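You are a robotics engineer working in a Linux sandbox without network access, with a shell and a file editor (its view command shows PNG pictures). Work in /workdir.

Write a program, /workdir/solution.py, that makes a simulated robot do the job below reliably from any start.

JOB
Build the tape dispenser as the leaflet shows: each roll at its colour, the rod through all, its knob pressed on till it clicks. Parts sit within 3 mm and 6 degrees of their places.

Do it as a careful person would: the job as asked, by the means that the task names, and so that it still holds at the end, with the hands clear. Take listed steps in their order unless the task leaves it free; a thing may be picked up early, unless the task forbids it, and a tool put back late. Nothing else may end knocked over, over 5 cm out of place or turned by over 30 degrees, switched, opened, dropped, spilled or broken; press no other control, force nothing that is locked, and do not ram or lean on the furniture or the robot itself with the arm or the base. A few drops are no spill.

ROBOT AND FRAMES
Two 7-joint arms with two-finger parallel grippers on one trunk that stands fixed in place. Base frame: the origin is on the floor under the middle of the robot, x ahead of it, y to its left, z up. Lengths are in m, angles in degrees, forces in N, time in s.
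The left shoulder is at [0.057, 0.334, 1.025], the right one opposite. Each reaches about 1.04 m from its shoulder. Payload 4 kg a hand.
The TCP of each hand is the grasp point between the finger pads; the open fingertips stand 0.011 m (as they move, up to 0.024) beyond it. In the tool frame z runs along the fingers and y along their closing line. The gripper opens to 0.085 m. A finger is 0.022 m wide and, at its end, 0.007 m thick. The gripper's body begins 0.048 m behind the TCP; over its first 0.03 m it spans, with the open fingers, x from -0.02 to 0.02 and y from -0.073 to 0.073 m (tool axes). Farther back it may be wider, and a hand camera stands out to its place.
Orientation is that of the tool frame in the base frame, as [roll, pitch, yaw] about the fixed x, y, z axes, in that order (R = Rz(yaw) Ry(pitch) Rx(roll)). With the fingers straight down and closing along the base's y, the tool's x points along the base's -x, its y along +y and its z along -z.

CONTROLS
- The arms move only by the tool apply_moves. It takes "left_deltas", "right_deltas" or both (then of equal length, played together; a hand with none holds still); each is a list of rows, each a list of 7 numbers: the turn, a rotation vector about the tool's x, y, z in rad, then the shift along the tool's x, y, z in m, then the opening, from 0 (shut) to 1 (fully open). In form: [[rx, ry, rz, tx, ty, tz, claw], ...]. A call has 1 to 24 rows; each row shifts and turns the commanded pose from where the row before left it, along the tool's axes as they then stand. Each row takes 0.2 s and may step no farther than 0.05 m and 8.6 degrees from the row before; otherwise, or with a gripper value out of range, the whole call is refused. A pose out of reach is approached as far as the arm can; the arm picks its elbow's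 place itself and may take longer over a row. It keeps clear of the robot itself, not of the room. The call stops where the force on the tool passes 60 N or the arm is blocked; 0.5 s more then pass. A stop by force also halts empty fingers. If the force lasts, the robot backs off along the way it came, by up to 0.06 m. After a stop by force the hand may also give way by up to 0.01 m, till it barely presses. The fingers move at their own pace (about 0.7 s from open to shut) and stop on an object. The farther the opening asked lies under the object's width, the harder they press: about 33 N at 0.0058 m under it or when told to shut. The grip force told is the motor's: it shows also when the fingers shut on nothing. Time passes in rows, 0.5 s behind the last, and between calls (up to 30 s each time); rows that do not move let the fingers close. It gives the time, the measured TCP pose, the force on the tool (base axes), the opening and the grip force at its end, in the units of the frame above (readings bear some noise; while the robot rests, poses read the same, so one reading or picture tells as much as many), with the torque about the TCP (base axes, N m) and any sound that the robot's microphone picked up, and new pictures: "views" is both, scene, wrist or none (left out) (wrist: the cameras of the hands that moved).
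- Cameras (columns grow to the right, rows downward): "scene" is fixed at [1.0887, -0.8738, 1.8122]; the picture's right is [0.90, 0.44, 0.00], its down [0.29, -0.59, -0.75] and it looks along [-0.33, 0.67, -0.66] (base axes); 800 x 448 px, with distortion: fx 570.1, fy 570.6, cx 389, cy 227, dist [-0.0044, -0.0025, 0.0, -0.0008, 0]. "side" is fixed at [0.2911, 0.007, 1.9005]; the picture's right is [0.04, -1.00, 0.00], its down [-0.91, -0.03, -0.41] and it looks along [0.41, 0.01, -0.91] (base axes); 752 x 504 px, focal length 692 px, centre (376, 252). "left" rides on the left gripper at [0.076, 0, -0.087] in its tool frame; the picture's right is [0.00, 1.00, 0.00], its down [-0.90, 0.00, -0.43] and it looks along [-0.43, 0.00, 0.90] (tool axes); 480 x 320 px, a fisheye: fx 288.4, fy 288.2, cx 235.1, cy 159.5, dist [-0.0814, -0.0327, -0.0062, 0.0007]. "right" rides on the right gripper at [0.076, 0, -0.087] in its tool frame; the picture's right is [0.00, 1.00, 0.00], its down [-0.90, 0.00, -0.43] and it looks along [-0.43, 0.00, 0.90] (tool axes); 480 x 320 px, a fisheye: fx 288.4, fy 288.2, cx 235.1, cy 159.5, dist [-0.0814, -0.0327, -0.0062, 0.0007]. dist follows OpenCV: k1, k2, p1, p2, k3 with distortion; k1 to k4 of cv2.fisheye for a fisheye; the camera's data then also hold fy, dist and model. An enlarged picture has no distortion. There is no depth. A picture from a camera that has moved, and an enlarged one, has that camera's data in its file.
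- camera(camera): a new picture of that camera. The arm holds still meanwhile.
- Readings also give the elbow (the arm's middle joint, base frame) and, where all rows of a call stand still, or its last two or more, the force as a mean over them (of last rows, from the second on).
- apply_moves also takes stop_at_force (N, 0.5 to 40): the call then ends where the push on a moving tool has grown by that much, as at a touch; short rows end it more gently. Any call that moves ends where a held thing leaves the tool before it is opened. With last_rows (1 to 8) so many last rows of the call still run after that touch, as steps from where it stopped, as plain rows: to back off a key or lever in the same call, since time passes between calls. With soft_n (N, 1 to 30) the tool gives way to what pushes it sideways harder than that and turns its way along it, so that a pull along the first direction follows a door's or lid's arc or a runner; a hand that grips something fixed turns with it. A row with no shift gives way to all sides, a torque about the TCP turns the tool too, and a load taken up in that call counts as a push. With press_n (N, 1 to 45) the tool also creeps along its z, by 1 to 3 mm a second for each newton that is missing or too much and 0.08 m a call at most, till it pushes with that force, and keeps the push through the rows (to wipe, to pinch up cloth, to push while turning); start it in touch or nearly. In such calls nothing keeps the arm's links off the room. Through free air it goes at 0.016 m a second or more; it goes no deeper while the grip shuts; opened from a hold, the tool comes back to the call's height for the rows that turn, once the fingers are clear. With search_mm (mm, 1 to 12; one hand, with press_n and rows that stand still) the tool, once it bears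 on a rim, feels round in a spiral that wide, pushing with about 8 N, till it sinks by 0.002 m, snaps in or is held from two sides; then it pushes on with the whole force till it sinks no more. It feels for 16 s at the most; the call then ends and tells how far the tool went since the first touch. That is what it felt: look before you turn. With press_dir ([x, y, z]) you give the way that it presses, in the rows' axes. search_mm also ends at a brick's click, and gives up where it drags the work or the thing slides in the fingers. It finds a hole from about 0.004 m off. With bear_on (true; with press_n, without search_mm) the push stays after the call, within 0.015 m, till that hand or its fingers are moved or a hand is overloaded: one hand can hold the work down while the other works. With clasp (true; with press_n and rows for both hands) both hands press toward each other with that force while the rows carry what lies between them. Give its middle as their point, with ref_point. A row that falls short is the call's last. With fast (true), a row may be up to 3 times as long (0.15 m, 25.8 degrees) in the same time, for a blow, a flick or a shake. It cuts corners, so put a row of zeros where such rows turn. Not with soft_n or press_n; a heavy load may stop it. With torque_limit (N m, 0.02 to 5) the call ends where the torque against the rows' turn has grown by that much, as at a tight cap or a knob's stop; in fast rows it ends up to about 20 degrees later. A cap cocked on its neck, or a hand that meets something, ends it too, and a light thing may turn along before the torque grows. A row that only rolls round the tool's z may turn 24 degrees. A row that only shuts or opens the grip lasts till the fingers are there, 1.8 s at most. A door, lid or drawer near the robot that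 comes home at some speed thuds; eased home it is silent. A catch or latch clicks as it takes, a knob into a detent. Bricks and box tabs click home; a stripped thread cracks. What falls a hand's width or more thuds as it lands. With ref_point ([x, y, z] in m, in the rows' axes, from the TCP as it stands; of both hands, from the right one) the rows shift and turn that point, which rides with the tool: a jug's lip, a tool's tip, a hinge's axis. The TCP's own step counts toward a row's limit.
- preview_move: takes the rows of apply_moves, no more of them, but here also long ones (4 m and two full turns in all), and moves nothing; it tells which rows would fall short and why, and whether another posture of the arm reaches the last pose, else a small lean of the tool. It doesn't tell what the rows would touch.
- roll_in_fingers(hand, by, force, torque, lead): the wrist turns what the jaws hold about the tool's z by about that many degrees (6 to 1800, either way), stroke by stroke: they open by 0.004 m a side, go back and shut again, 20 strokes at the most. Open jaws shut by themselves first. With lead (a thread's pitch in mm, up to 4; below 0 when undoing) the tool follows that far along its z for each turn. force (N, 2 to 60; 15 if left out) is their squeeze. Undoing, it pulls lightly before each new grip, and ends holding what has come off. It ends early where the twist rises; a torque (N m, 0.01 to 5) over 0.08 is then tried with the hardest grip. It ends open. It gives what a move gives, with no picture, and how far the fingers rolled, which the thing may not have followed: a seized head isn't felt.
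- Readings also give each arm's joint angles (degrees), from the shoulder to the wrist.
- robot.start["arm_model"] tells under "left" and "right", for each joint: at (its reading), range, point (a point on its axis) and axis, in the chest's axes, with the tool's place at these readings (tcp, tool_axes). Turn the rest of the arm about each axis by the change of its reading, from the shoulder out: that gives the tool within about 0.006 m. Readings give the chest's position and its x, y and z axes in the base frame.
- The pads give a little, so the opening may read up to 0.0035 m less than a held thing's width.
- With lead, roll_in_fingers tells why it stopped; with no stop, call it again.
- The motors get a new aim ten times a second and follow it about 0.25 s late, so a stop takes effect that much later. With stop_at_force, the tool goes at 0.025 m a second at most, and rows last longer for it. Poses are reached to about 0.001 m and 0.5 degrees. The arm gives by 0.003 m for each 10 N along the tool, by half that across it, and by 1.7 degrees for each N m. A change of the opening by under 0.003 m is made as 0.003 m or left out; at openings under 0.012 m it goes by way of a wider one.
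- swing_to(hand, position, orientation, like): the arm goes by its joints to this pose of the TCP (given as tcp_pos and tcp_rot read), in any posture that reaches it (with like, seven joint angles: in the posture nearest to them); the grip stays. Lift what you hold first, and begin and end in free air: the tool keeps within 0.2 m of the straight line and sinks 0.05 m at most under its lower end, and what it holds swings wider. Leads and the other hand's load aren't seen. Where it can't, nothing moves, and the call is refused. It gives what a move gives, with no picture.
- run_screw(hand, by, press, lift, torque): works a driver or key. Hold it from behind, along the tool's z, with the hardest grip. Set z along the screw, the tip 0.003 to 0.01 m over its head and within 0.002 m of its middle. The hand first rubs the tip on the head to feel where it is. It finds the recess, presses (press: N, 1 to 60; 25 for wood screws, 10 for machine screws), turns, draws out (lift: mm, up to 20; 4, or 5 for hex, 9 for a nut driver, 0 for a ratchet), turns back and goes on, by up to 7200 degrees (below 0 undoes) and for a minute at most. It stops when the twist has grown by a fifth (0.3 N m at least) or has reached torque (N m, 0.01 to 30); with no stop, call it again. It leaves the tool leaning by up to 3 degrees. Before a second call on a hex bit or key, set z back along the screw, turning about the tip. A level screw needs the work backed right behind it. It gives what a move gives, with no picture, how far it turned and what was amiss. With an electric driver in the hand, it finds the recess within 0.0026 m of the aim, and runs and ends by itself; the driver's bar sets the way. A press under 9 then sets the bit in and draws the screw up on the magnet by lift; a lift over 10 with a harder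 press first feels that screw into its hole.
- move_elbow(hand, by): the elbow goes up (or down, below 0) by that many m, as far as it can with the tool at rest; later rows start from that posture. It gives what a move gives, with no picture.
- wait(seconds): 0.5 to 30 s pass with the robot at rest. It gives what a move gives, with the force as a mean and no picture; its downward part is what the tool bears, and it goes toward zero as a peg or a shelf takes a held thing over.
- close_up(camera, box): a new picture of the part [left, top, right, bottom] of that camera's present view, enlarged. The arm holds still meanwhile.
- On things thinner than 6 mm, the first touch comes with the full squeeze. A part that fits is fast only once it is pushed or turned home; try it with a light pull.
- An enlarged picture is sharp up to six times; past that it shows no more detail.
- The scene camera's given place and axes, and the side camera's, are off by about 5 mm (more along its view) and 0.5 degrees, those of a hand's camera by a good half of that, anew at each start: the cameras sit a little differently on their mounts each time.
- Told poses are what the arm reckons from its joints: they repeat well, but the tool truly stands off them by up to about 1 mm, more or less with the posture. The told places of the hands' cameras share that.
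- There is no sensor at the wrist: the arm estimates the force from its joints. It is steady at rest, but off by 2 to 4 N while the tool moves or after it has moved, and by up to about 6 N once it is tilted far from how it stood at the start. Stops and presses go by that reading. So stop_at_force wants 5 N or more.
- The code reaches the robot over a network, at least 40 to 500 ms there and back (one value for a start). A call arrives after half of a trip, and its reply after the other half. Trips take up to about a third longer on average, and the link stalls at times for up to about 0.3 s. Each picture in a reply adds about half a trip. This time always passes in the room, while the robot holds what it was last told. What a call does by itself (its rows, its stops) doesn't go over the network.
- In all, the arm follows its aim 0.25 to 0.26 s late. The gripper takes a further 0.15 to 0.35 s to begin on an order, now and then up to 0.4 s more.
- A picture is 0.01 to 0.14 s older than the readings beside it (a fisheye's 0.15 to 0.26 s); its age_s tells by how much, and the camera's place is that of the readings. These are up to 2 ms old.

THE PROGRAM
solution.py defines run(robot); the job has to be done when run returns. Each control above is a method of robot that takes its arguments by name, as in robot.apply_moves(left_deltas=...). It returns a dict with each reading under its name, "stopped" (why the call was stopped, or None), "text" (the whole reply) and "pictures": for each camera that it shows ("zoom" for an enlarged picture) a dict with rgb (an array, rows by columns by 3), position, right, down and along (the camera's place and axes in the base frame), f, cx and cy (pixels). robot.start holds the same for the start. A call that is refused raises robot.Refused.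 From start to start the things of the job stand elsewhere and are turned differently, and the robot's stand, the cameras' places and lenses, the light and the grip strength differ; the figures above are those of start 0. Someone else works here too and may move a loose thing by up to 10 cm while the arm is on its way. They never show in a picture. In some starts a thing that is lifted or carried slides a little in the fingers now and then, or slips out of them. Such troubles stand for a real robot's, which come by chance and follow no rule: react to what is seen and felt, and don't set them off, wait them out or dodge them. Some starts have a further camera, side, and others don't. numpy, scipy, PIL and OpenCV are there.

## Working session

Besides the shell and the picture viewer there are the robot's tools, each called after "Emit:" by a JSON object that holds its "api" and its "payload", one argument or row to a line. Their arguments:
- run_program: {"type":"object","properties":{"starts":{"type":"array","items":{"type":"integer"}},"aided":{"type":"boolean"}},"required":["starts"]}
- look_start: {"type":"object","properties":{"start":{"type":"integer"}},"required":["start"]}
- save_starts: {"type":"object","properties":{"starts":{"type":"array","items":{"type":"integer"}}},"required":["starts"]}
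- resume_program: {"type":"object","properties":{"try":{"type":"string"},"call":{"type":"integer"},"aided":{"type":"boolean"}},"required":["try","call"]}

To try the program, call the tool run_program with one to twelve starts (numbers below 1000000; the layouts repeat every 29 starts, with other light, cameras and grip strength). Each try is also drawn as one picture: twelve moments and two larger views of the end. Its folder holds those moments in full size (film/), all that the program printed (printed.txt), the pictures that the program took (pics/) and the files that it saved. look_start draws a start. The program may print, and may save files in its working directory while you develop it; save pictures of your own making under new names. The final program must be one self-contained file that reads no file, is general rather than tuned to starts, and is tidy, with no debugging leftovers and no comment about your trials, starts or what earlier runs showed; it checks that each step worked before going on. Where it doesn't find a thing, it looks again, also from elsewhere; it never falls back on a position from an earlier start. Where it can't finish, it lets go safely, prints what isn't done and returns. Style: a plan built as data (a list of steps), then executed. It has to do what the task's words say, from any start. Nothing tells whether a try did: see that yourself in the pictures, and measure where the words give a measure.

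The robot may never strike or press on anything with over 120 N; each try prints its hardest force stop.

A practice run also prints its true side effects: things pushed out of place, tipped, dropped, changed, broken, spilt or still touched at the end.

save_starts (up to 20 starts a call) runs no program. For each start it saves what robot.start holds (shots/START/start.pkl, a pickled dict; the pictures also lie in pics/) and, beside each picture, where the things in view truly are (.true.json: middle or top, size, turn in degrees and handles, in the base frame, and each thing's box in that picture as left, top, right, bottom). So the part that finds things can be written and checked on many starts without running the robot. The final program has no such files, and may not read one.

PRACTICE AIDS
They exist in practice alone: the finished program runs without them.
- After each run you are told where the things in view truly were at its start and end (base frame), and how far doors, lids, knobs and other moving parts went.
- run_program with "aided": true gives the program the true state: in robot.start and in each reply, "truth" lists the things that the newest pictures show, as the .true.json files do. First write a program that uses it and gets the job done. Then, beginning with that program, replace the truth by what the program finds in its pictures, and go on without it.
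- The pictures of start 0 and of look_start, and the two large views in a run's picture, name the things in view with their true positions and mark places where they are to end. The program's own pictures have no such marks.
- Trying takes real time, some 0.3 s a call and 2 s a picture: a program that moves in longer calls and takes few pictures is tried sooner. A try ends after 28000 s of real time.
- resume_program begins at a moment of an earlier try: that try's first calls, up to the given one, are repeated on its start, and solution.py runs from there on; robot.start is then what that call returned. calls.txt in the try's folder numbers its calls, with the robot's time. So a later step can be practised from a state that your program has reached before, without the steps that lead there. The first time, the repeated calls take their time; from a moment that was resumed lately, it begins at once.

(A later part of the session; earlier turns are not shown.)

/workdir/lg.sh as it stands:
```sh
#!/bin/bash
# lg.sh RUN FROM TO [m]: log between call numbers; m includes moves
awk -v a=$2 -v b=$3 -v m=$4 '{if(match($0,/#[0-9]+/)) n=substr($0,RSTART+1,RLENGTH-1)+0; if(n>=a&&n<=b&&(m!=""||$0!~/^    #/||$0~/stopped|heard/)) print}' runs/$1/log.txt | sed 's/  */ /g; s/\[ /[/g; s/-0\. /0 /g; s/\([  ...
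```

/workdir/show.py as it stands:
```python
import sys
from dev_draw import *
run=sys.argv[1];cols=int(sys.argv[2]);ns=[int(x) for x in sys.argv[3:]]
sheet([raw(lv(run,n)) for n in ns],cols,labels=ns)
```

```bash
cd /workdir && grep -B32 -A14 -m1 "did not get" runs/027_start26/log.txt | sed 's/  */ /g; s/the force on the tool changed by as much as.*/TOUCH/' | cut -c1-220; for r in 25 26; do echo == $r; grep -E "OFFSET|offset roll" runs/027_start$r/log.txt | sed 's/  */ /g' | cut -c1-120 | head -24; done
```

```text
 #247 t483.2 apply l p [743.9 3.3 850.2] F [-0.3, 1.1, 0.5] w 0.0256 q [ 34 57 8 56 9 46 -38]
 #248 t484.9 apply l p [743.9 3.3 850.3] F [-0.2, 1.4, 0.6] w 0.0605 q [ 34 57 8 56 9 46 -38]
 #249 f81 v[67] offset roll 0.99/0.96/127 d [ 0.6 0.2 1.9 -0.2 -0. 0.1] err [ 0.6 -0.3 1.3] yaw -0.3 tilt 4
STEP #249 roll onto mark 4
 #250 t490.0 apply l p [ 479.4 460.6 1029.9] F [0.1, 2.1, 1.0] w 0.0605 q [-24 4 0 111 -15 43 33]
 #251 t493.4 apply r p [ 698.9 -273.4 867.9] F [-1.4, 0.5, -0.8] w 0.0365 q [ 21 43 26 84 -27 38 15]
 #252 f82 v[68] pick_up roll 1.00/1.00/128 d [ 0.1 -1.2 0.7 0. 0. 0.6] err [-0.1 0.3 0.7] yaw 0.3 tilt 3
 #253 t495.8 apply r p [ 698.7 -275. 859.8] F [-0.5, 0.7, -0.4] w 0.0365 q [ 20 44 25 85 -27 36 16]
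 #254 t498.7 feel r p [ 698.5 -275.1 813.6] F [-0.9, -0.8, 0.0] w 0.0365 q [ 19 47 23 87 -30 31 19]
 #255 f83 v[69] has_stayed roll 1.00/1.00/129 d [-0.2 -0.3 -0.7 -0. 0. -0. ] err [-0.3 -0. 0.1] yaw 0.3 tilt 3
 #256 t500.9 apply r p [ 698.6 -275. 813.9] F [-0.3, 0.9, 1.2] w 0.0198 q [ 18 47 22 87 -30 31 20]
 #257 t502.8 apply r p [ 698.3 -275.1 838.7] F [-1.4, 0.0, -1.6] w 0.0198 q [ 19 45 24 86 -29 34 18]
 #258 t504.9 apply r p [ 698.8 -275.1 894.1] F [-1.0, 0.0, -0.9] w 0.0198 q [ 21 41 27 82 -26 42 15]
OFFSET 3.1164616796664597
 #259 t507.8 apply r p [656.9 -31.8 893.8] F [-1.1, -0.1, -0.9] w 0.0198 q [ 49 47 35 74 -23 47 -12]
 #260 f84 v[70] track_base base 0.97/0.92/470 d [-0.2 -0.3 0.3 0. 0. -0.1] err [-0.2 -0.8 -0.3] yaw -0.5 tilt 0
 #261 f85 v[71] track_load roll 1.00/1.00/91 d [-0.3 -0.1 -7.8 -0.1 0. 0. ] err [ 0.1 -0.7 -0.5] yaw 0.3 tilt 3
 #261 f86 v[71] track_load roll 1.00/1.00/91 d [-0.3 -0.1 0.2 -0.1 0. 0. ] err [ 0.1 -0.7 -0.5] yaw 0.3 tilt 3
 #261 f87 v[71] track_load roll 1.00/1.00/91 d [-0.3 -0.1 8.1 -0.1 -0. 0. ] err [ 0.1 -0.7 -0.5] yaw 0.3 tilt 3
 #262 t511.0 apply r p [657.3 -31.9 902.3] F [-0.5, 1.4, -1.6] w 0.0198 q [ 49 46 35 74 -22 48 -12]
 #263 t513.1 apply r p [747.2 -28. 902.4] F [-0.7, 1.3, 0.1] w 0.0198 q [ 39 57 33 49 -23 60 -13]
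 #264 t514.9 apply r p [747.1 -28.2 887.4] F [-0.6, 0.6, 0.4] w 0.0198 q [ 39 58 33 50 -24 58 -12]
 #265 t518.4 feel r p [747.4 -28.4 831.6] F [-1.9, 1.0, 3.3] w 0.0198 q [ 39 61 31 54 -24 52 -12]
 #266 t521.2 apply r p [747.5 -28.4 831.6] F [-0.6, 1.4, -0.9] w 0.0262 q [ 39 61 31 54 -24 52 -12]
 #267 t522.9 apply r p [747.1 -28.3 849.6] F [0.1, 0.5, 0.3] w 0.0262 q [ 39 60 31 53 -24 54 -12]
 #268 t524.6 apply r p [747.1 -28.4 849.3] F [-0.1, 0.7, -0.3] w 0.0605 q [ 39 60 32 53 -24 54 -13]
 #269 f88 v[72] offset roll 1.00/1.00/128 d [ 0.6 2.9 0.8 -0.4 -0. 0.3] err [-0.1 -0.5 0.4] yaw -0.2 tilt 3
 #270 t526.9 apply r p [746.4 -28.6 843.6] F [0.0, -0.6, 0.8] w 0.0365 q [ 39 60 31 54 -24 53 -13]
 #271 t528.6 feel r p [747.2 -27.7 833.2] F [-3.3, -0.8, 5.6] w 0.0368 q [ 38 61 31 53 -24 52 -12]
 #272 t530.1 apply r p [748.1 -29.4 836.6] F [-3.6, -1.5, 10.0] w 0.0 q [ 38 60 31 54 -24 52 -12]
 #273 t531.8 apply r p [748.3 -29.7 836.6] F [-0.5, -0.6, 4.3] w 0.0 q [ 38 61 31 54 -24 52 -12]
 #274 t533.6 apply r p [748.4 -29.5 836.5] F [-0.9, -2.1, 8.1] w 0.0 q [ 38 61 31 53 -24 52 -12]
SAY roll onto mark 4: the right hand did not get where it was sent
 state 1
 #275 t535.0 apply r p [745.6 -27.8 843.3] F [-0.8, 0.0, -0.4] w 0.0 q [ 38 60 31 53 -24 54 -12] stopped in row 3 (right hand): the held thing left the tool; the commanded pose is now the measured one
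SAY While clearing the right hand: the right hand did not get where it was sent
 #276 t536.7 apply r p [745.2 -28. 850.2] F [-0.6, 0.7, -1.3] w 0.0 q [ 38 60 31 52 -23 54 -13]
 #277 t539.5 apply r p [740.3 -28.9 849. ] F [-1.3, 0.8, -1.1] w 0.0339 q [ 46 56 34 69 -22 35 -16]
 #278 t541.3 apply r p [740. -28.4 842.7] F [-0.8, 0.9, 0.1] w 0.0339 q [ 46 56 34 69 -23 34 -16]
 #279 t543.7 feel r p [740.7 -27. 827.1] F [-0.7, -0.2, 2.0] w 0.0339 q [ 46 58 33 70 -23 32 -16] stopped in row 6 (right hand): TOUCH
 #280 t544.9 apply r p [740.8 -26.8 827. ] F [-1.8, -0.5, 4.4] w 0.0339 q [ 46 58 33 70 -23 32 -16]
SAY roll onto mark 4: the green roll cannot be gripped where it lies
 state 2
 #281 t546.7 apply r p [740.4 -27.5 846.6] F [0.4, 0.4, -0.5] w 0.0339 q [ 46 56 34 69 -22 34 -16]
 #282 t548.4 apply r p [740.4 -27.5 847.3] F [1.5, 0.4, 0.0] w 0.0339 q [ 46 56 34 69 -22 34 -16]
 #283 t550.5 apply r p [677.8 -26.9 927.5] F [0.4, 0.0, -0.4] w 0.0339 q [ 50 46 36 72 -19 47 -18]
 #284 search v[73] green roll 1.7s 0.97 [ 752 -29 787 1 -122 3] err [-1.6 -0.8 5.3] y| 0.91 [ 749 -28 813 -120 -4 -132] err [-4.7 -0.2 31. ] y|
== 25
OFFSET 2.5452039191327227
 #313 f137 v[122] offset roll 0.95/0.78/121 d [ 0.1 2.8 0.8 -0.3 -0. -0.1] err [-0.4 -0.2 1.3] yaw 0.1 tilt 7
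 #324 f138 v[123] offset roll 0.94/0.60/120 d [0.7 1.8 0.5 0.1 0. 0.2] err [0.3 1.9 0.9] yaw 0.5 tilt 7
OFFSET -2.3451555504934394
 #344 f145 v[128] offset roll 0.99/0.96/127 d [-0.5 -2.6 -0.1 -0. -0. 0.1] err [ 0.1 -0.6 0.4] yaw 0.2 tilt 2
 #355 f146 v[129] offset roll 0.99/0.91/127 d [ 0. 1.4 0.9 -0.1 0. -0.4] err [0.2 1.5 1.4] yaw -0.3 tilt 1
OFFSET 3.5731063066932154
 #374 f153 v[134] offset roll 0.97/0.87/124 d [-0.3 3.3 1.1 0.2 -0. 0. ] err [-0.2 -0.5 1.1] yaw 0.2 tilt 7
 #385 f154 v[135] offset roll 0.94/0.80/120 d [ 0.2 1.8 0.8 0.2 -0. 0.4] err [0.4 2. 0.9] yaw 0.6 tilt 7
OFFSET 2.0798284493036854
 #404 f161 v[140] offset roll 1.00/1.00/128 d [ 0.1 2.4 1.1 -0.2 0. -0. ] err [ 0.2 -0.5 1.2] yaw 0.2 tilt 1
 #415 f162 v[141] offset roll 1.00/1.00/128 d [ 1. 1. 0.8 0.1 -0. 0.2] err [0.2 2.1 0.8] yaw 0.5 tilt 1
OFFSET -3.2906866008471654
 #434 f169 v[146] offset roll 0.98/0.89/125 d [-0. -3.3 0.9 -0.3 0. 0. ] err [-0. -0.6 0.9] yaw 0.2 tilt 7
 #445 f170 v[147] offset roll 0.99/0.91/127 d [ 0.5 1.9 0.5 -0. 0. 0.3] err [0. 1.6 0.5] yaw 0.5 tilt 8
 #568 f207 v[184] offset roll 0.99/0.91/126 d [ 0.1 -0.4 0.6 -0. -0. -0. ] err [0.8 2.4 0.8] yaw -0.0 tilt 8
 #572 f209 v[186] offset roll 1.00/1.00/127 d [ 0.2 -1.6 -0. -0.1 -0. -0. ] err [0.8 2.5 0.3] yaw -0.1 tilt 7
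 #576 f211 v[188] offset roll 0.98/0.91/125 d [-0.1 0.5 0.8 -0. -0. 0.2] err [0.2 2.9 1.3] yaw 0.1 tilt 7
 #580 f213 v[190] offset roll 0.99/0.94/126 d [ 0.4 0.5 0.1 -0.2 -0. 0. ] err [0.3 2.5 0.4] yaw -0.0 tilt 7
 #584 f215 v[192] offset roll 1.00/1.00/127 d [-0.1 -0.1 0.9 -0.2 -0. 0. ] err [-0.1 2.6 1.5] yaw -0.0 tilt 7
== 26
OFFSET -3.232929650470169
 #168 f63 v[53] offset roll 0.97/0.88/115 d [ 0. -4.2 0.8 -0.2 0. 0. ] err [-0.3 -0.3 0.6] yaw -0.3 tilt 1
 #179 f64 v[54] offset roll 0.96/0.76/123 d [ 0.6 0.1 1.4 -0.1 -0. 0.1] err [0. 0. 1.1] yaw -0.2 tilt 2
OFFSET 2.615795698137089
 #198 f71 v[59] offset roll 0.99/0.92/127 d [ 0.4 2.7 0.8 -0.1 -0. 0. ] err [0.3 0.1 0.5] yaw -0.2 tilt 7
 #209 f72 v[60] offset roll 0.99/0.91/127 d [ 2.5 2.4 0.9 -0. -0. -0.1] err [ 0.4 -0.1 0.6] yaw -0.3 tilt 8
 #219 f73 v[61] offset roll 0.99/0.91/127 d [ 3.2 2.1 1.3 -0.1 -0. -0.1] err [ 0.1 -0.4 1. ] yaw -0.4 tilt 7
OFFSET -2.400673107280778
 #238 f80 v[66] offset roll 1.00/1.00/128 d [-0.1 -2. 1.2 -0.1 -0. 0. ] err [ 0.1 -0.5 0.6] yaw -0.4 tilt 2
 #249 f81 v[67] offset roll 0.99/0.96/127 d [ 0.6 0.2 1.9 -0.2 -0. 0.1] err [ 0.6 -0.3 1.3] yaw -0.3 tilt 4
OFFSET 3.1164616796664597
 #269 f88 v[72] offset roll 1.00/1.00/128 d [ 0.6 2.9 0.8 -0.4 -0. 0.3] err [-0.1 -0.5 0.4] yaw -0.2 tilt 3
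```

```bash
cd /workdir && grep -h "calibrate" runs/02[4-7]*/log.txt | sed 's/  */ /g' | cut -c1-110 | awk '{printf "%s%s", $0, (NR%2?"  ||  ":"\n")}' | sed 's/#[0-9]* f[0-9] v\[[0-9, ]*\] calibrate pads//g'; W=150 ./lg.sh 027_start25 0 75 | grep -v best_fit | head -50
```

```text
  0.92/0.80/90 d [ 0.5 -0.4 -4.7 -0.1 -0.2 0.3]   ||    0.80/0.49/78 d [ 1. 0.1 -3.8 0.1 -0.1 0.1] 
  0.91/0.77/90 d [ 2.2 -1.1 -3.5 -0.1 0.3 -0.1]   ||    0.80/0.46/78 d [-0.4 -0.9 1.4 0. -0.1 -0.3] 
  0.83/0.70/80 d [ 2.7 -2. 0.7 0. -0.3 0.2]   ||    0.84/0.55/83 d [ 5.1 0.2 -2. 0.3 0.2 -0.1] 
  0.88/0.72/86 d [ 1.3 2.2 0.8 -0.1 0.1 -0.2]   ||    0.80/0.45/78 d [ 1.7 1.4 1. -0. 0.3 -0.2] 
  0.95/0.85/92 d [-1.9 1.9 3.4 -0.2 0.2 0.1]   ||    0.93/0.74/91 d [ 3.6 -4.6 -4.2 0.1 -0.1 0.1] 
  0.89/0.73/87 d [-3.8 0.5 2.1 -0.2 -0.3 -0. ]   ||    0.85/0.61/83 d [-0.7 1. -2.2 0.2 -0.2 -0.1] 
  0.87/0.60/84 d [ 0.7 -2.9 0.7 -0.1 -0.1 -0.1]   ||    0.79/0.43/77 d [-1.2 0.2 3.2 0. -0.1 -0.1] 
  0.92/0.77/90 d [-0.8 1.3 0.2 -0.1 -0.2 -0.1]   ||    0.84/0.56/82 d [-3.8 -2. 1.2 0.2 -0.5 0. ] 
  0.95/0.85/93 d [ 1.5 1.6 -0.8 0. -0.1 0. ]   ||    0.78/0.43/76 d [-1.5 0.2 -1.3 0.3 0. 0. ] 
  0.91/0.75/87 d [-0. -1.7 0.6 0.2 0. 0.4]   ||    0.86/0.61/85 d [ 3.7 -0.5 -2. 0.1 0.1 -0. ] 
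  0.93/0.82/92 d [ 3.5 1.1 -2.9 -0.3 -0.4 0.1]   ||    0.79/0.41/77 d [-0.6 -0.2 1.4 0.1 -0.4 -0.3] 
  0.93/0.82/92 d [-0.7 2.2 -1.6 0.1 -0.1 0.3]   ||    0.86/0.60/83 d [-1.6 -0.5 3.9 0.2 -0.1 0.2] 
  0.86/0.72/83 d [ 2.4 -0.3 0.8 0.2 -0.2 0.1]   ||    0.80/0.50/78 d [-0.6 1.9 -4.3 -0.1 -0.3 -0.1] 
  0.91/0.77/90 d [ 0.2 0. -4.2 -0.2 -0.6 0. ]   ||    0.80/0.45/78 d [-1.9 -1.3 0.2 -0. -0.1 -0.5] 
  0.94/0.85/92 d [ 1.5 1.6 -0.8 -0. -0.1 0. ]   ||    0.79/0.45/77 d [-1.5 0.2 -1.3 0.3 0. 0. ] 
  0.93/0.82/92 d [-0.7 2.2 -1.6 0.1 -0.1 0.3]   ||    0.84/0.55/81 d [-1.6 -0.5 3.9 0.2 -0.1 0.2] 
  0.85/0.71/82 d [ 2.5 -0.3 0.7 0.2 -0.1 0.1]   ||    0.81/0.53/79 d [-0.6 1.9 -4.3 -0.1 -0.4 -0.1] 
  0.84/0.71/81 d [ 1.3 1. -1.4 -0.2 0.2 -0. ]   ||    0.87/0.62/84 d [-1.9 0.1 1.2 0.1 -0.3 -0.2] 
  0.94/0.84/92 d [-2.5 1.4 -1.9 0.2 -0.5 0.1]   ||    0.87/0.64/85 d [-1.6 -2.1 0.9 -0.1 0.2 0.2] 
STEP #0 find the parts
 #5 f1 v[1, 2] calibrate pads 0.84/0.71/81 d [1.3 1. -1.4 -0.2 0.2 0 ] 
 #10 f2 v[3, 4] calibrate pads 0.87/0.62/84 d [-1.9 0.1 1.2 0.1 -0.3 -0.2] 
 #12 search v[5] base 0.6s 0.75 [703 183 740 0 0 6] err [1.4 3.9 0 ] yaw |
 #12 search v[5] partition 0.9s 0.84 [672 378 771 0 0 -14] err [1.2 4.4 0 ] yaw | 0.83 [682 416 771 0 0 -14] err [1.8 6. 0 ] yaw |
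 #12 search v[5] knob 0.7s 0.75 [595 446 755 0 0 87] err [1.3 3.2 0 ] yaw |
 #12 search v[6] red roll 0.6s 0.61 [731 7 772 0 0 0] err [0.5 -0.2 0 ] y|
 #12 search v[6] yellow roll 0.5s 0.82 [722 -197 772 0 0 177] err [0.3 -0.5 0 ] y|
 #12 search v[6] green roll 0.5s 0.75 [727 -95 772 0 0 -8] err [0.1 0.1 0 ] yaw |
 #12 search v[6] blue roll 0.5s 0.52 [729 -51 772 0 0 -3] err [-0.1 -6.7 0 ] y|
 #12 search v[6] white roll 0.6s 0.40 [724 -146 772 0 0 178] err [-0.7 0.2 0 ] y|
 #12 search v[6] rod 1.4s 0.55 [627 -189 758 0 0 -2] err [-1.2 -0.2 0 ] y|
 #23 search v[7, 8, 9, 10, 11] knob 1.7s 0.81 [594 445 755 0 0 -12] err [0.1 1.8 0 ] yaw |
 hole 1.28
 hole 0.12
 #34 search v[12, 13, 14, 15, 16] rod 2.8s 0.52 [628 -191 758 0 0 -2] err [-0.1 -1.8 0 ] y| 0.43 [628 -190 758 0 0 132] err [-75.9 -163.5 |
 #37 search v[17] base 0.7s 0.79 [703 182 740 0 0 -175] err [0.7 3. 0 ] yaw | 0.56 [700 209 740 0 0 5] err [-1.5 30. 0 ] y|
 #39 search v[18] base 0.6s 0.80 [703 183 740 0 0 5] err [0.5 4.2 0 ] yaw | 0.59 [715 183 740 0 0 -174] err [13.1 4.1 0 ] y|
 #41 search v[19] partition 1.9s 0.63 [701 240 785 59 64 -73] err [29.8 -133.6 1| 0.63 [701 176 814 -13 15 90] err [29.7 -197.6 4|
 #51 search v[20, 21, 22, 23, 24] partition 5.7s 0.27 [726 236 755 65 62 82] err [54.6 -138.4 -1| 0.26 [723 235 764 96 -62 -71] err [52.2 -139. -|
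 hole 0.20
 hole 0.20
 #61 search v[25, 26, 27, 28, 29] partition 6.7s 0.32 [731 165 758 71 57 90] err [59.9 -208.8 -1| 0.26 [712 158 771 124 -119 -10] err [41.2 -215.7 |
 hole 0.64
 hole 0.73
 #63 search v[30] partition 1.7s 0.44 [715 112 855 56 25 -66] err [44.2 -261.8 8| 0.44 [680 255 791 -116 27 -79] err [9.1 -118.6 2|
 #73 search v[31, 32, 33, 34, 35] partition 7.0s 0.30 [707 86 792 7 -179 -1] err [36. -287.9 2| 0.29 [734 131 759 87 -62 -71] err [62.7 -243.5 -1|
 hole 0.20
 hole 0.20
STEP #73 partition into slot 1
 #75 f33 v[36] pick_up partition 0.88/0.31/71 d [5.3 -1.9 -0.1 0 0.1 -0.4] err [44.6 -291.7 -19.4] yaw 18.8 t0
```

```bash
cd /workdir && W=170 ./lg.sh 027_start25 33 130 | cut -c1-170 | head -90; python show.py 027_start25 3 5 18 19 30 33 36
```

```text
 #34 search v[12, 13, 14, 15, 16] rod 2.8s 0.52 [628 -191 758 0 0 -2] err [-0.1 -1.8 0 ] y| 0.43 [628 -190 758 0 0 132] err [-75.9 -163.5 |
 #34 f6 v[12, 13, 14, 15, 16] best_fit rod 0.88/0.62/161 d [-0.4 1.4 0.8 0 0. -0.1] err [-0.3 -0.4 0.8] yaw 0.5 t90
 #34 f7 v[12, 13, 14, 15, 16] best_fit rod 0.45/0.09/66 d [-0.5 -1.7 0.3 0 0. 2.8] err [-71. -166.1 0.3] yaw -41.7 t90
 #34 f8 v[12, 13, 14, 15, 16] best_fit rod 0.46/0.00/67 d [-0.4 -2. 1.1 0 0. -9.2] err [31.3 -186.4 1.1] yaw 25.4 t90
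 #34 f9 v[12, 13, 14, 15, 16] best_fit rod 0.88/0.61/160 d [0.3 -0.2 0.7 0 0. -0.4] err [-0.3 -0.5 0.7] yaw 0.5 t90
 #34 f10 v[12, 13, 14, 15, 16] best_fit rod 0.89/0.61/162 d [0 -0.1 -0.1 0 0. 0 ] err [-0.3 -0.5 0.8] yaw 0.5 t90
 #37 search v[17] base 0.7s 0.79 [703 182 740 0 0 -175] err [0.7 3. 0 ] yaw | 0.56 [700 209 740 0 0 5] err [-1.5 30. 0 ] y|
 #39 search v[18] base 0.6s 0.80 [703 183 740 0 0 5] err [0.5 4.2 0 ] yaw | 0.59 [715 183 740 0 0 -174] err [13.1 4.1 0 ] y|
 #39 f11 v[18] best_fit base 0.94/0.88/314 d [-0.9 -1.8 0.1 0 0. -0.1] err [-0.2 2.3 0.1] yaw 0.2 t0
 #39 f12 v[18] best_fit base 0.36/0.20/119 d [1.2 -0.6 0 0 0. -0.4] err [14.3 3.6 0 ] yaw 0.3 t0
 #39 f13 v[18] best_fit base 0.48/0.10/161 d [-1.3 -1.7 1.1 0 0. -0.4] err [-2.5 24.1 1.1] yaw 0.2 t0
 #39 f14 v[18] best_fit base 0.94/0.88/314 d [-0.9 -0.7 0.1 0 0. -0.2] err [-0.2 2.3 0.1] yaw 0.2 t0
 #41 search v[19] partition 1.9s 0.63 [701 240 785 59 64 -73] err [29.8 -133.6 1| 0.63 [701 176 814 -13 15 90] err [29.7 -197.6 4|
 #51 search v[20, 21, 22, 23, 24] partition 5.7s 0.27 [726 236 755 65 62 82] err [54.6 -138.4 -1| 0.26 [723 235 764 96 -62 -71] err [52.2 -139. -|
 #51 f15 v[20, 21, 22, 23, 24] best_fit partition 0.88/0.01/61 d [0 -0.1 0.3 0.1 -2.1 -0.3] err [54.9 -138.4 -15.7] yaw -36.2 t0
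 #51 f16 v[20, 21, 22, 23, 24] best_fit partition 0.69/0.17/84 d [5.8 -5.4 1.4 -11.2 -1.2 11.2] err [52.9 -142.7 -14.3] yaw 5.6 t0
 #51 f17 v[20, 21, 22, 23, 24] best_fit partition 0.33/0.11/134 d [-1.6 -1. -0.2 -2.2 1.1 -1.8] err [29.3 -167.2 21. ] yaw -70.7 t0
 #51 f18 v[20, 21, 22, 23, 24] best_fit partition 0.26/0.10/93 d [2.9 -0.1 5. 1.4 0.7 2.9] err [29.9 -139. 12.1] yaw -73.9 t0
 #51 f19 v[20, 21, 22, 23, 24] best_fit partition 0.00/0.00/0 d [0 0. 0 0. 0 0.] err [54.6 -138.4 -26. ] yaw 28.7 t0
 #51 f20 v[20, 21, 22, 23, 24] best_fit partition 0.91/0.12/62 d [-4.8 0.3 2.1 -0.1 4.2 -0.6] err [54.4 -137.7 -14. ] yaw 5.3 t0
 hole 0.20
 hole 0.20
 #61 search v[25, 26, 27, 28, 29] partition 6.7s 0.32 [731 165 758 71 57 90] err [59.9 -208.8 -1| 0.26 [712 158 771 124 -119 -10] err [41.2 -215.7 |
 #61 f21 v[25, 26, 27, 28, 29] best_fit partition 0.95/0.15/52 d [-6.2 -8. -3.4 2.4 -2.7 -4.3] err [58.5 -212.6 -23.2] yaw -14.5 t0
 #61 f22 v[25, 26, 27, 28, 29] best_fit partition 0.34/0.10/118 d [-1.5 6.3 4.5 -24.3 -0.1 -3. ] err [34.1 -214.6 -3.2] yaw -70.7 t0
 #61 f23 v[25, 26, 27, 28, 29] best_fit partition 0.34/0.07/162 d [2.7 1.9 2. -0.9 1.1 8.3] err [56.2 -205.3 3.3] yaw -70.9 t0
 #61 f24 v[25, 26, 27, 28, 29] best_fit partition 0.25/0.08/151 d [1.5 -0.3 -5.3 -3.5 -1.8 1.9] err [29.8 -197.8 37.2] yaw -72.7 t0
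 #61 f25 v[25, 26, 27, 28, 29] best_fit partition 0.00/0.00/0 d [0 0. 0 0. 0 0.] err [59.9 -208.8 -26. ] yaw 63.4 t0
 #61 f26 v[25, 26, 27, 28, 29] best_fit partition 0.39/0.09/210 d [0.8 -1.1 0 0.1 0.1 0.6] err [56.3 -205.3 4.7] yaw -70.8 t0
 hole 0.64
 hole 0.73
 #63 search v[30] partition 1.7s 0.44 [715 112 855 56 25 -66] err [44.2 -261.8 8| 0.44 [680 255 791 -116 27 -79] err [9.1 -118.6 2|
 #73 search v[31, 32, 33, 34, 35] partition 7.0s 0.30 [707 86 792 7 -179 -1] err [36. -287.9 2| 0.29 [734 131 759 87 -62 -71] err [62.7 -243.5 -1|
 #73 f27 v[31, 32, 33, 34, 35] best_fit partition 0.51/0.05/133 d [-3. -2.3 10.3 2.4 0.1 -0.4] err [39. -289.9 10.1] yaw 19.1 t0
 #73 f28 v[31, 32, 33, 34, 35] best_fit partition 0.74/0.17/166 d [2.7 5.4 1.5 0.9 -0.2 8.2] err [61. -247.5 -7.8] yaw -36.8 t0
 #73 f29 v[31, 32, 33, 34, 35] best_fit partition 0.47/0.03/129 d [1.1 -0.6 10.3 4.7 -3.7 -1.6] err [23.3 -288.1 10.9] yaw 18.5 t0
 #73 f30 v[31, 32, 33, 34, 35] best_fit partition 0.21/0.09/126 d [0.4 2.4 1.5 4.2 10.2 -0.6] err [46.3 -263.1 85.4] yaw -76.1 t0
 #73 f31 v[31, 32, 33, 34, 35] best_fit partition 0.82/0.37/169 d [-3. -3.1 17.2 -2.9 0.1 -0.4] err [39.2 -290.7 -19.2] yaw 19.2 t0
 #73 f32 v[31, 32, 33, 34, 35] best_fit partition 0.83/0.36/183 d [0 -0.4 0 -0.8 0 0 ] err [39.2 -290.4 -19.2] yaw 19.2 t0
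 hole 0.20
 hole 0.20
STEP #73 partition into slot 1
 #75 f33 v[36] pick_up partition 0.88/0.31/71 d [5.3 -1.9 -0.1 0 0.1 -0.4] err [44.6 -291.7 -19.4] yaw 18.8 t0
 #78 f34 v[37] has_stayed partition 0.48/0.10/71 d [2.2 -0.7 -1.2 -0.1 0.3 0.3] err [46.9 -292.2 -20.7] yaw 19.1 t0
SAY partition into slot 1: the fingers did not close on the partition as they should
 state 1
 #83 search v[38] partition 1.7s 0.56 [686 81 830 -5 90 2] err [15.3 -292.9 5| 0.53 [688 81 793 -6 84 2] err [17.5 -293.2 2|
 #93 search v[39, 40, 41, 42, 43] partition 6.2s 0.29 [691 80 768 175 7 2] err [20.1 -293.7 -| 0.27 [687 80 781 122 1 -124] err [15.8 -294. |
 #93 f35 v[39, 40, 41, 42, 43] best_fit partition 0.49/0.11/244 d [2.2 -1.7 -0.6 -2.1 0.1 0 ] err [22.1 -291.8 -2.5] yaw 18.5 t0
 #93 f36 v[39, 40, 41, 42, 43] best_fit partition 0.24/0.02/76 d [5.2 -3.3 1.4 -0.5 2.4 -1. ] err [14. -291.2 4.5] yaw 19.1 t0
 #93 f37 v[39, 40, 41, 42, 43] best_fit partition 0.00/0.00/0 d [0 0. 0 0. 0 0.] err [31.9 -273.5 -13.1] yaw 85.2 t0
 #93 f38 v[39, 40, 41, 42, 43] best_fit partition 0.35/0.05/206 d [4.2 0.7 -2.1 -0.9 -0.3 -1.8] err [13.2 -292.5 55.1] yaw 19.1 t0
 #93 f39 v[39, 40, 41, 42, 43] best_fit partition 0.57/0.05/200 d [2.1 -5. 2.5 12.1 1.3 -0.7] err [21.8 -288.5 -4.5] yaw 19.5 t0
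 #93 f40 v[39, 40, 41, 42, 43] best_fit partition 0.31/0.01/151 d [0.1 2.4 -29.6 -3.4 1. 0.6] err [23. -293.1 -32.2] yaw 19.0 t0
 hole 0.20
 hole 0.20
 #103 search v[44, 45, 46, 47, 48] partition 6.5s 0.27 [690 80 768 -5 179 -8] err [19.4 -293.6 -| 0.27 [691 80 782 6 -154 6] err [20.5 -293.8 1|
 #103 f41 v[44, 45, 46, 47, 48] best_fit partition 0.31/0.02/103 d [-2.9 3.9 -1.1 -2.3 0.1 -2.3] err [22.1 -289.4 -2.4] yaw 19.3 t0
 #103 f42 v[44, 45, 46, 47, 48] best_fit partition 0.29/0.07/113 d [-7.8 2.9 4.3 3.2 -7.9 -1.2] err [25.3 -290.9 3.3] yaw 21.5 t0
 #103 f43 v[44, 45, 46, 47, 48] best_fit partition 0.19/0.05/64 d [-5. -1.2 6.7 1.3 -4.9 -0.2] err [22.3 -289.7 -5.5] yaw 19.5 t0
 #103 f44 v[44, 45, 46, 47, 48] best_fit partition 0.33/0.06/168 d [7.6 1.2 -4.1 -0.1 4.6 -2.5] err [14.1 -292.7 13.7] yaw 19.1 t0
 #103 f45 v[44, 45, 46, 47, 48] best_fit partition 0.37/0.10/172 d [-3. -0.6 1.1 2. 0 -2.3] err [22.4 -294. -3.1] yaw 19.2 t0
 #103 f46 v[44, 45, 46, 47, 48] best_fit partition 0.31/0.03/118 d [-0.1 -3.8 0.7 -5.1 0.1 3.9] err [22.2 -290.1 -2.6] yaw 23.1 t0
 hole 0.20
 hole 0.66
 #105 search v[49] partition 1.7s 0.45 [696 252 796 43 -15 -1] err [24.6 -122. 2| 0.44 [682 211 838 4 155 60] err [10.8 -162.5 6|
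 #115 search v[50, 51, 52, 53, 54] partition 6.2s 0.27 [699 240 787 66 71 -64] err [27.8 -133.9 1| 0.26 [724 237 759 51 73 60] err [52.8 -137.3 -1|
 #115 f47 v[50, 51, 52, 53, 54] best_fit partition 0.37/0.18/118 d [3.5 -0.4 3.8 0.4 0.3 -3.4] err [27.9 -137.7 12.4] yaw -70.8 t0
 #115 f48 v[50, 51, 52, 53, 54] best_fit partition 0.45/0.08/61 d [3. -5.7 -1.4 11.8 7.1 6.2] err [52.1 -136.3 -18.9] yaw -10.5 t0
 #115 f49 v[50, 51, 52, 53, 54] best_fit partition 0.40/0.13/220 d [-0.5 0 0.4 0.9 2.5 -0.1] err [29.1 -152.8 21.8] yaw -71.6 t0
 #115 f50 v[50, 51, 52, 53, 54] best_fit partition 0.28/0.08/160 d [-0.7 -1.1 0.3 -15.2 -3.7 5.1] err [23.9 -122.9 24.5] yaw 19.1 t0
 #115 f51 v[50, 51, 52, 53, 54] best_fit partition 0.38/0.17/120 d [-6.4 -0.3 3.8 0.4 0.4 -1.8] err [27.9 -137.7 12.4] yaw -70.8 t0
 #115 f52 v[50, 51, 52, 53, 54] best_fit partition 0.39/0.12/213 d [0 0 0 0 0 0.] err [29.1 -152.7 21.8] yaw -71.6 t0
 hole 0.09
 hole 0.03
 #125 search v[55, 56, 57, 58, 59] partition 5.7s 0.28 [709 193 773 -120 -126 12] err [37.8 -181.1 | 0.28 [707 204 772 123 -115 2] err [36.2 -170.1 |
 #125 f53 v[55, 56, 57, 58, 59] best_fit partition 0.35/0.11/92 d [3.4 4.3 12.7 1. 5.4 -1.7] err [39.8 -177.9 -10.8] yaw -71.5 t0
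 #125 f54 v[55, 56, 57, 58, 59] best_fit partition 0.00/0.00/0 d [0 0. 0 0. 0 0.] err [36.2 -170.1 1.2] yaw -73.0 t0
 #125 f55 v[55, 56, 57, 58, 59] best_fit partition 0.33/0.05/108 d [-5.3 2.2 -1.8 1. 0.9 0.1] err [33.9 -172. 16. ] yaw -70.2 t0
 #125 f56 v[55, 56, 57, 58, 59] best_fit partition 0.24/0.04/151 d [0 -6. 2.4 1.2 -0.6 -4.1] err [11.6 -165.4 61. ] yaw 21.6 t0
 #125 f57 v[55, 56, 57, 58, 59] best_fit partition 0.41/0.01/80 d [-11.1 7.4 29.5 12.3 -3.1 -1. ] err [45.8 -191.8 -31.5] yaw -72.5 t0
 #125 f58 v[55, 56, 57, 58, 59] best_fit partition 0.25/0.06/155 d [0 1.3 -0.1 -4.7 -0.3 1.7] err [11.8 -166.3 60.1] yaw 26.0 t0
 hole 0.56
 hole 0.66
 #127 search v[60] partition 1.6s 0.63 [700 240 791 63 -58 77] err [28.8 -133.8 2| 0.60 [703 202 806 100 109 16] err [31.6 -172. 3|
```

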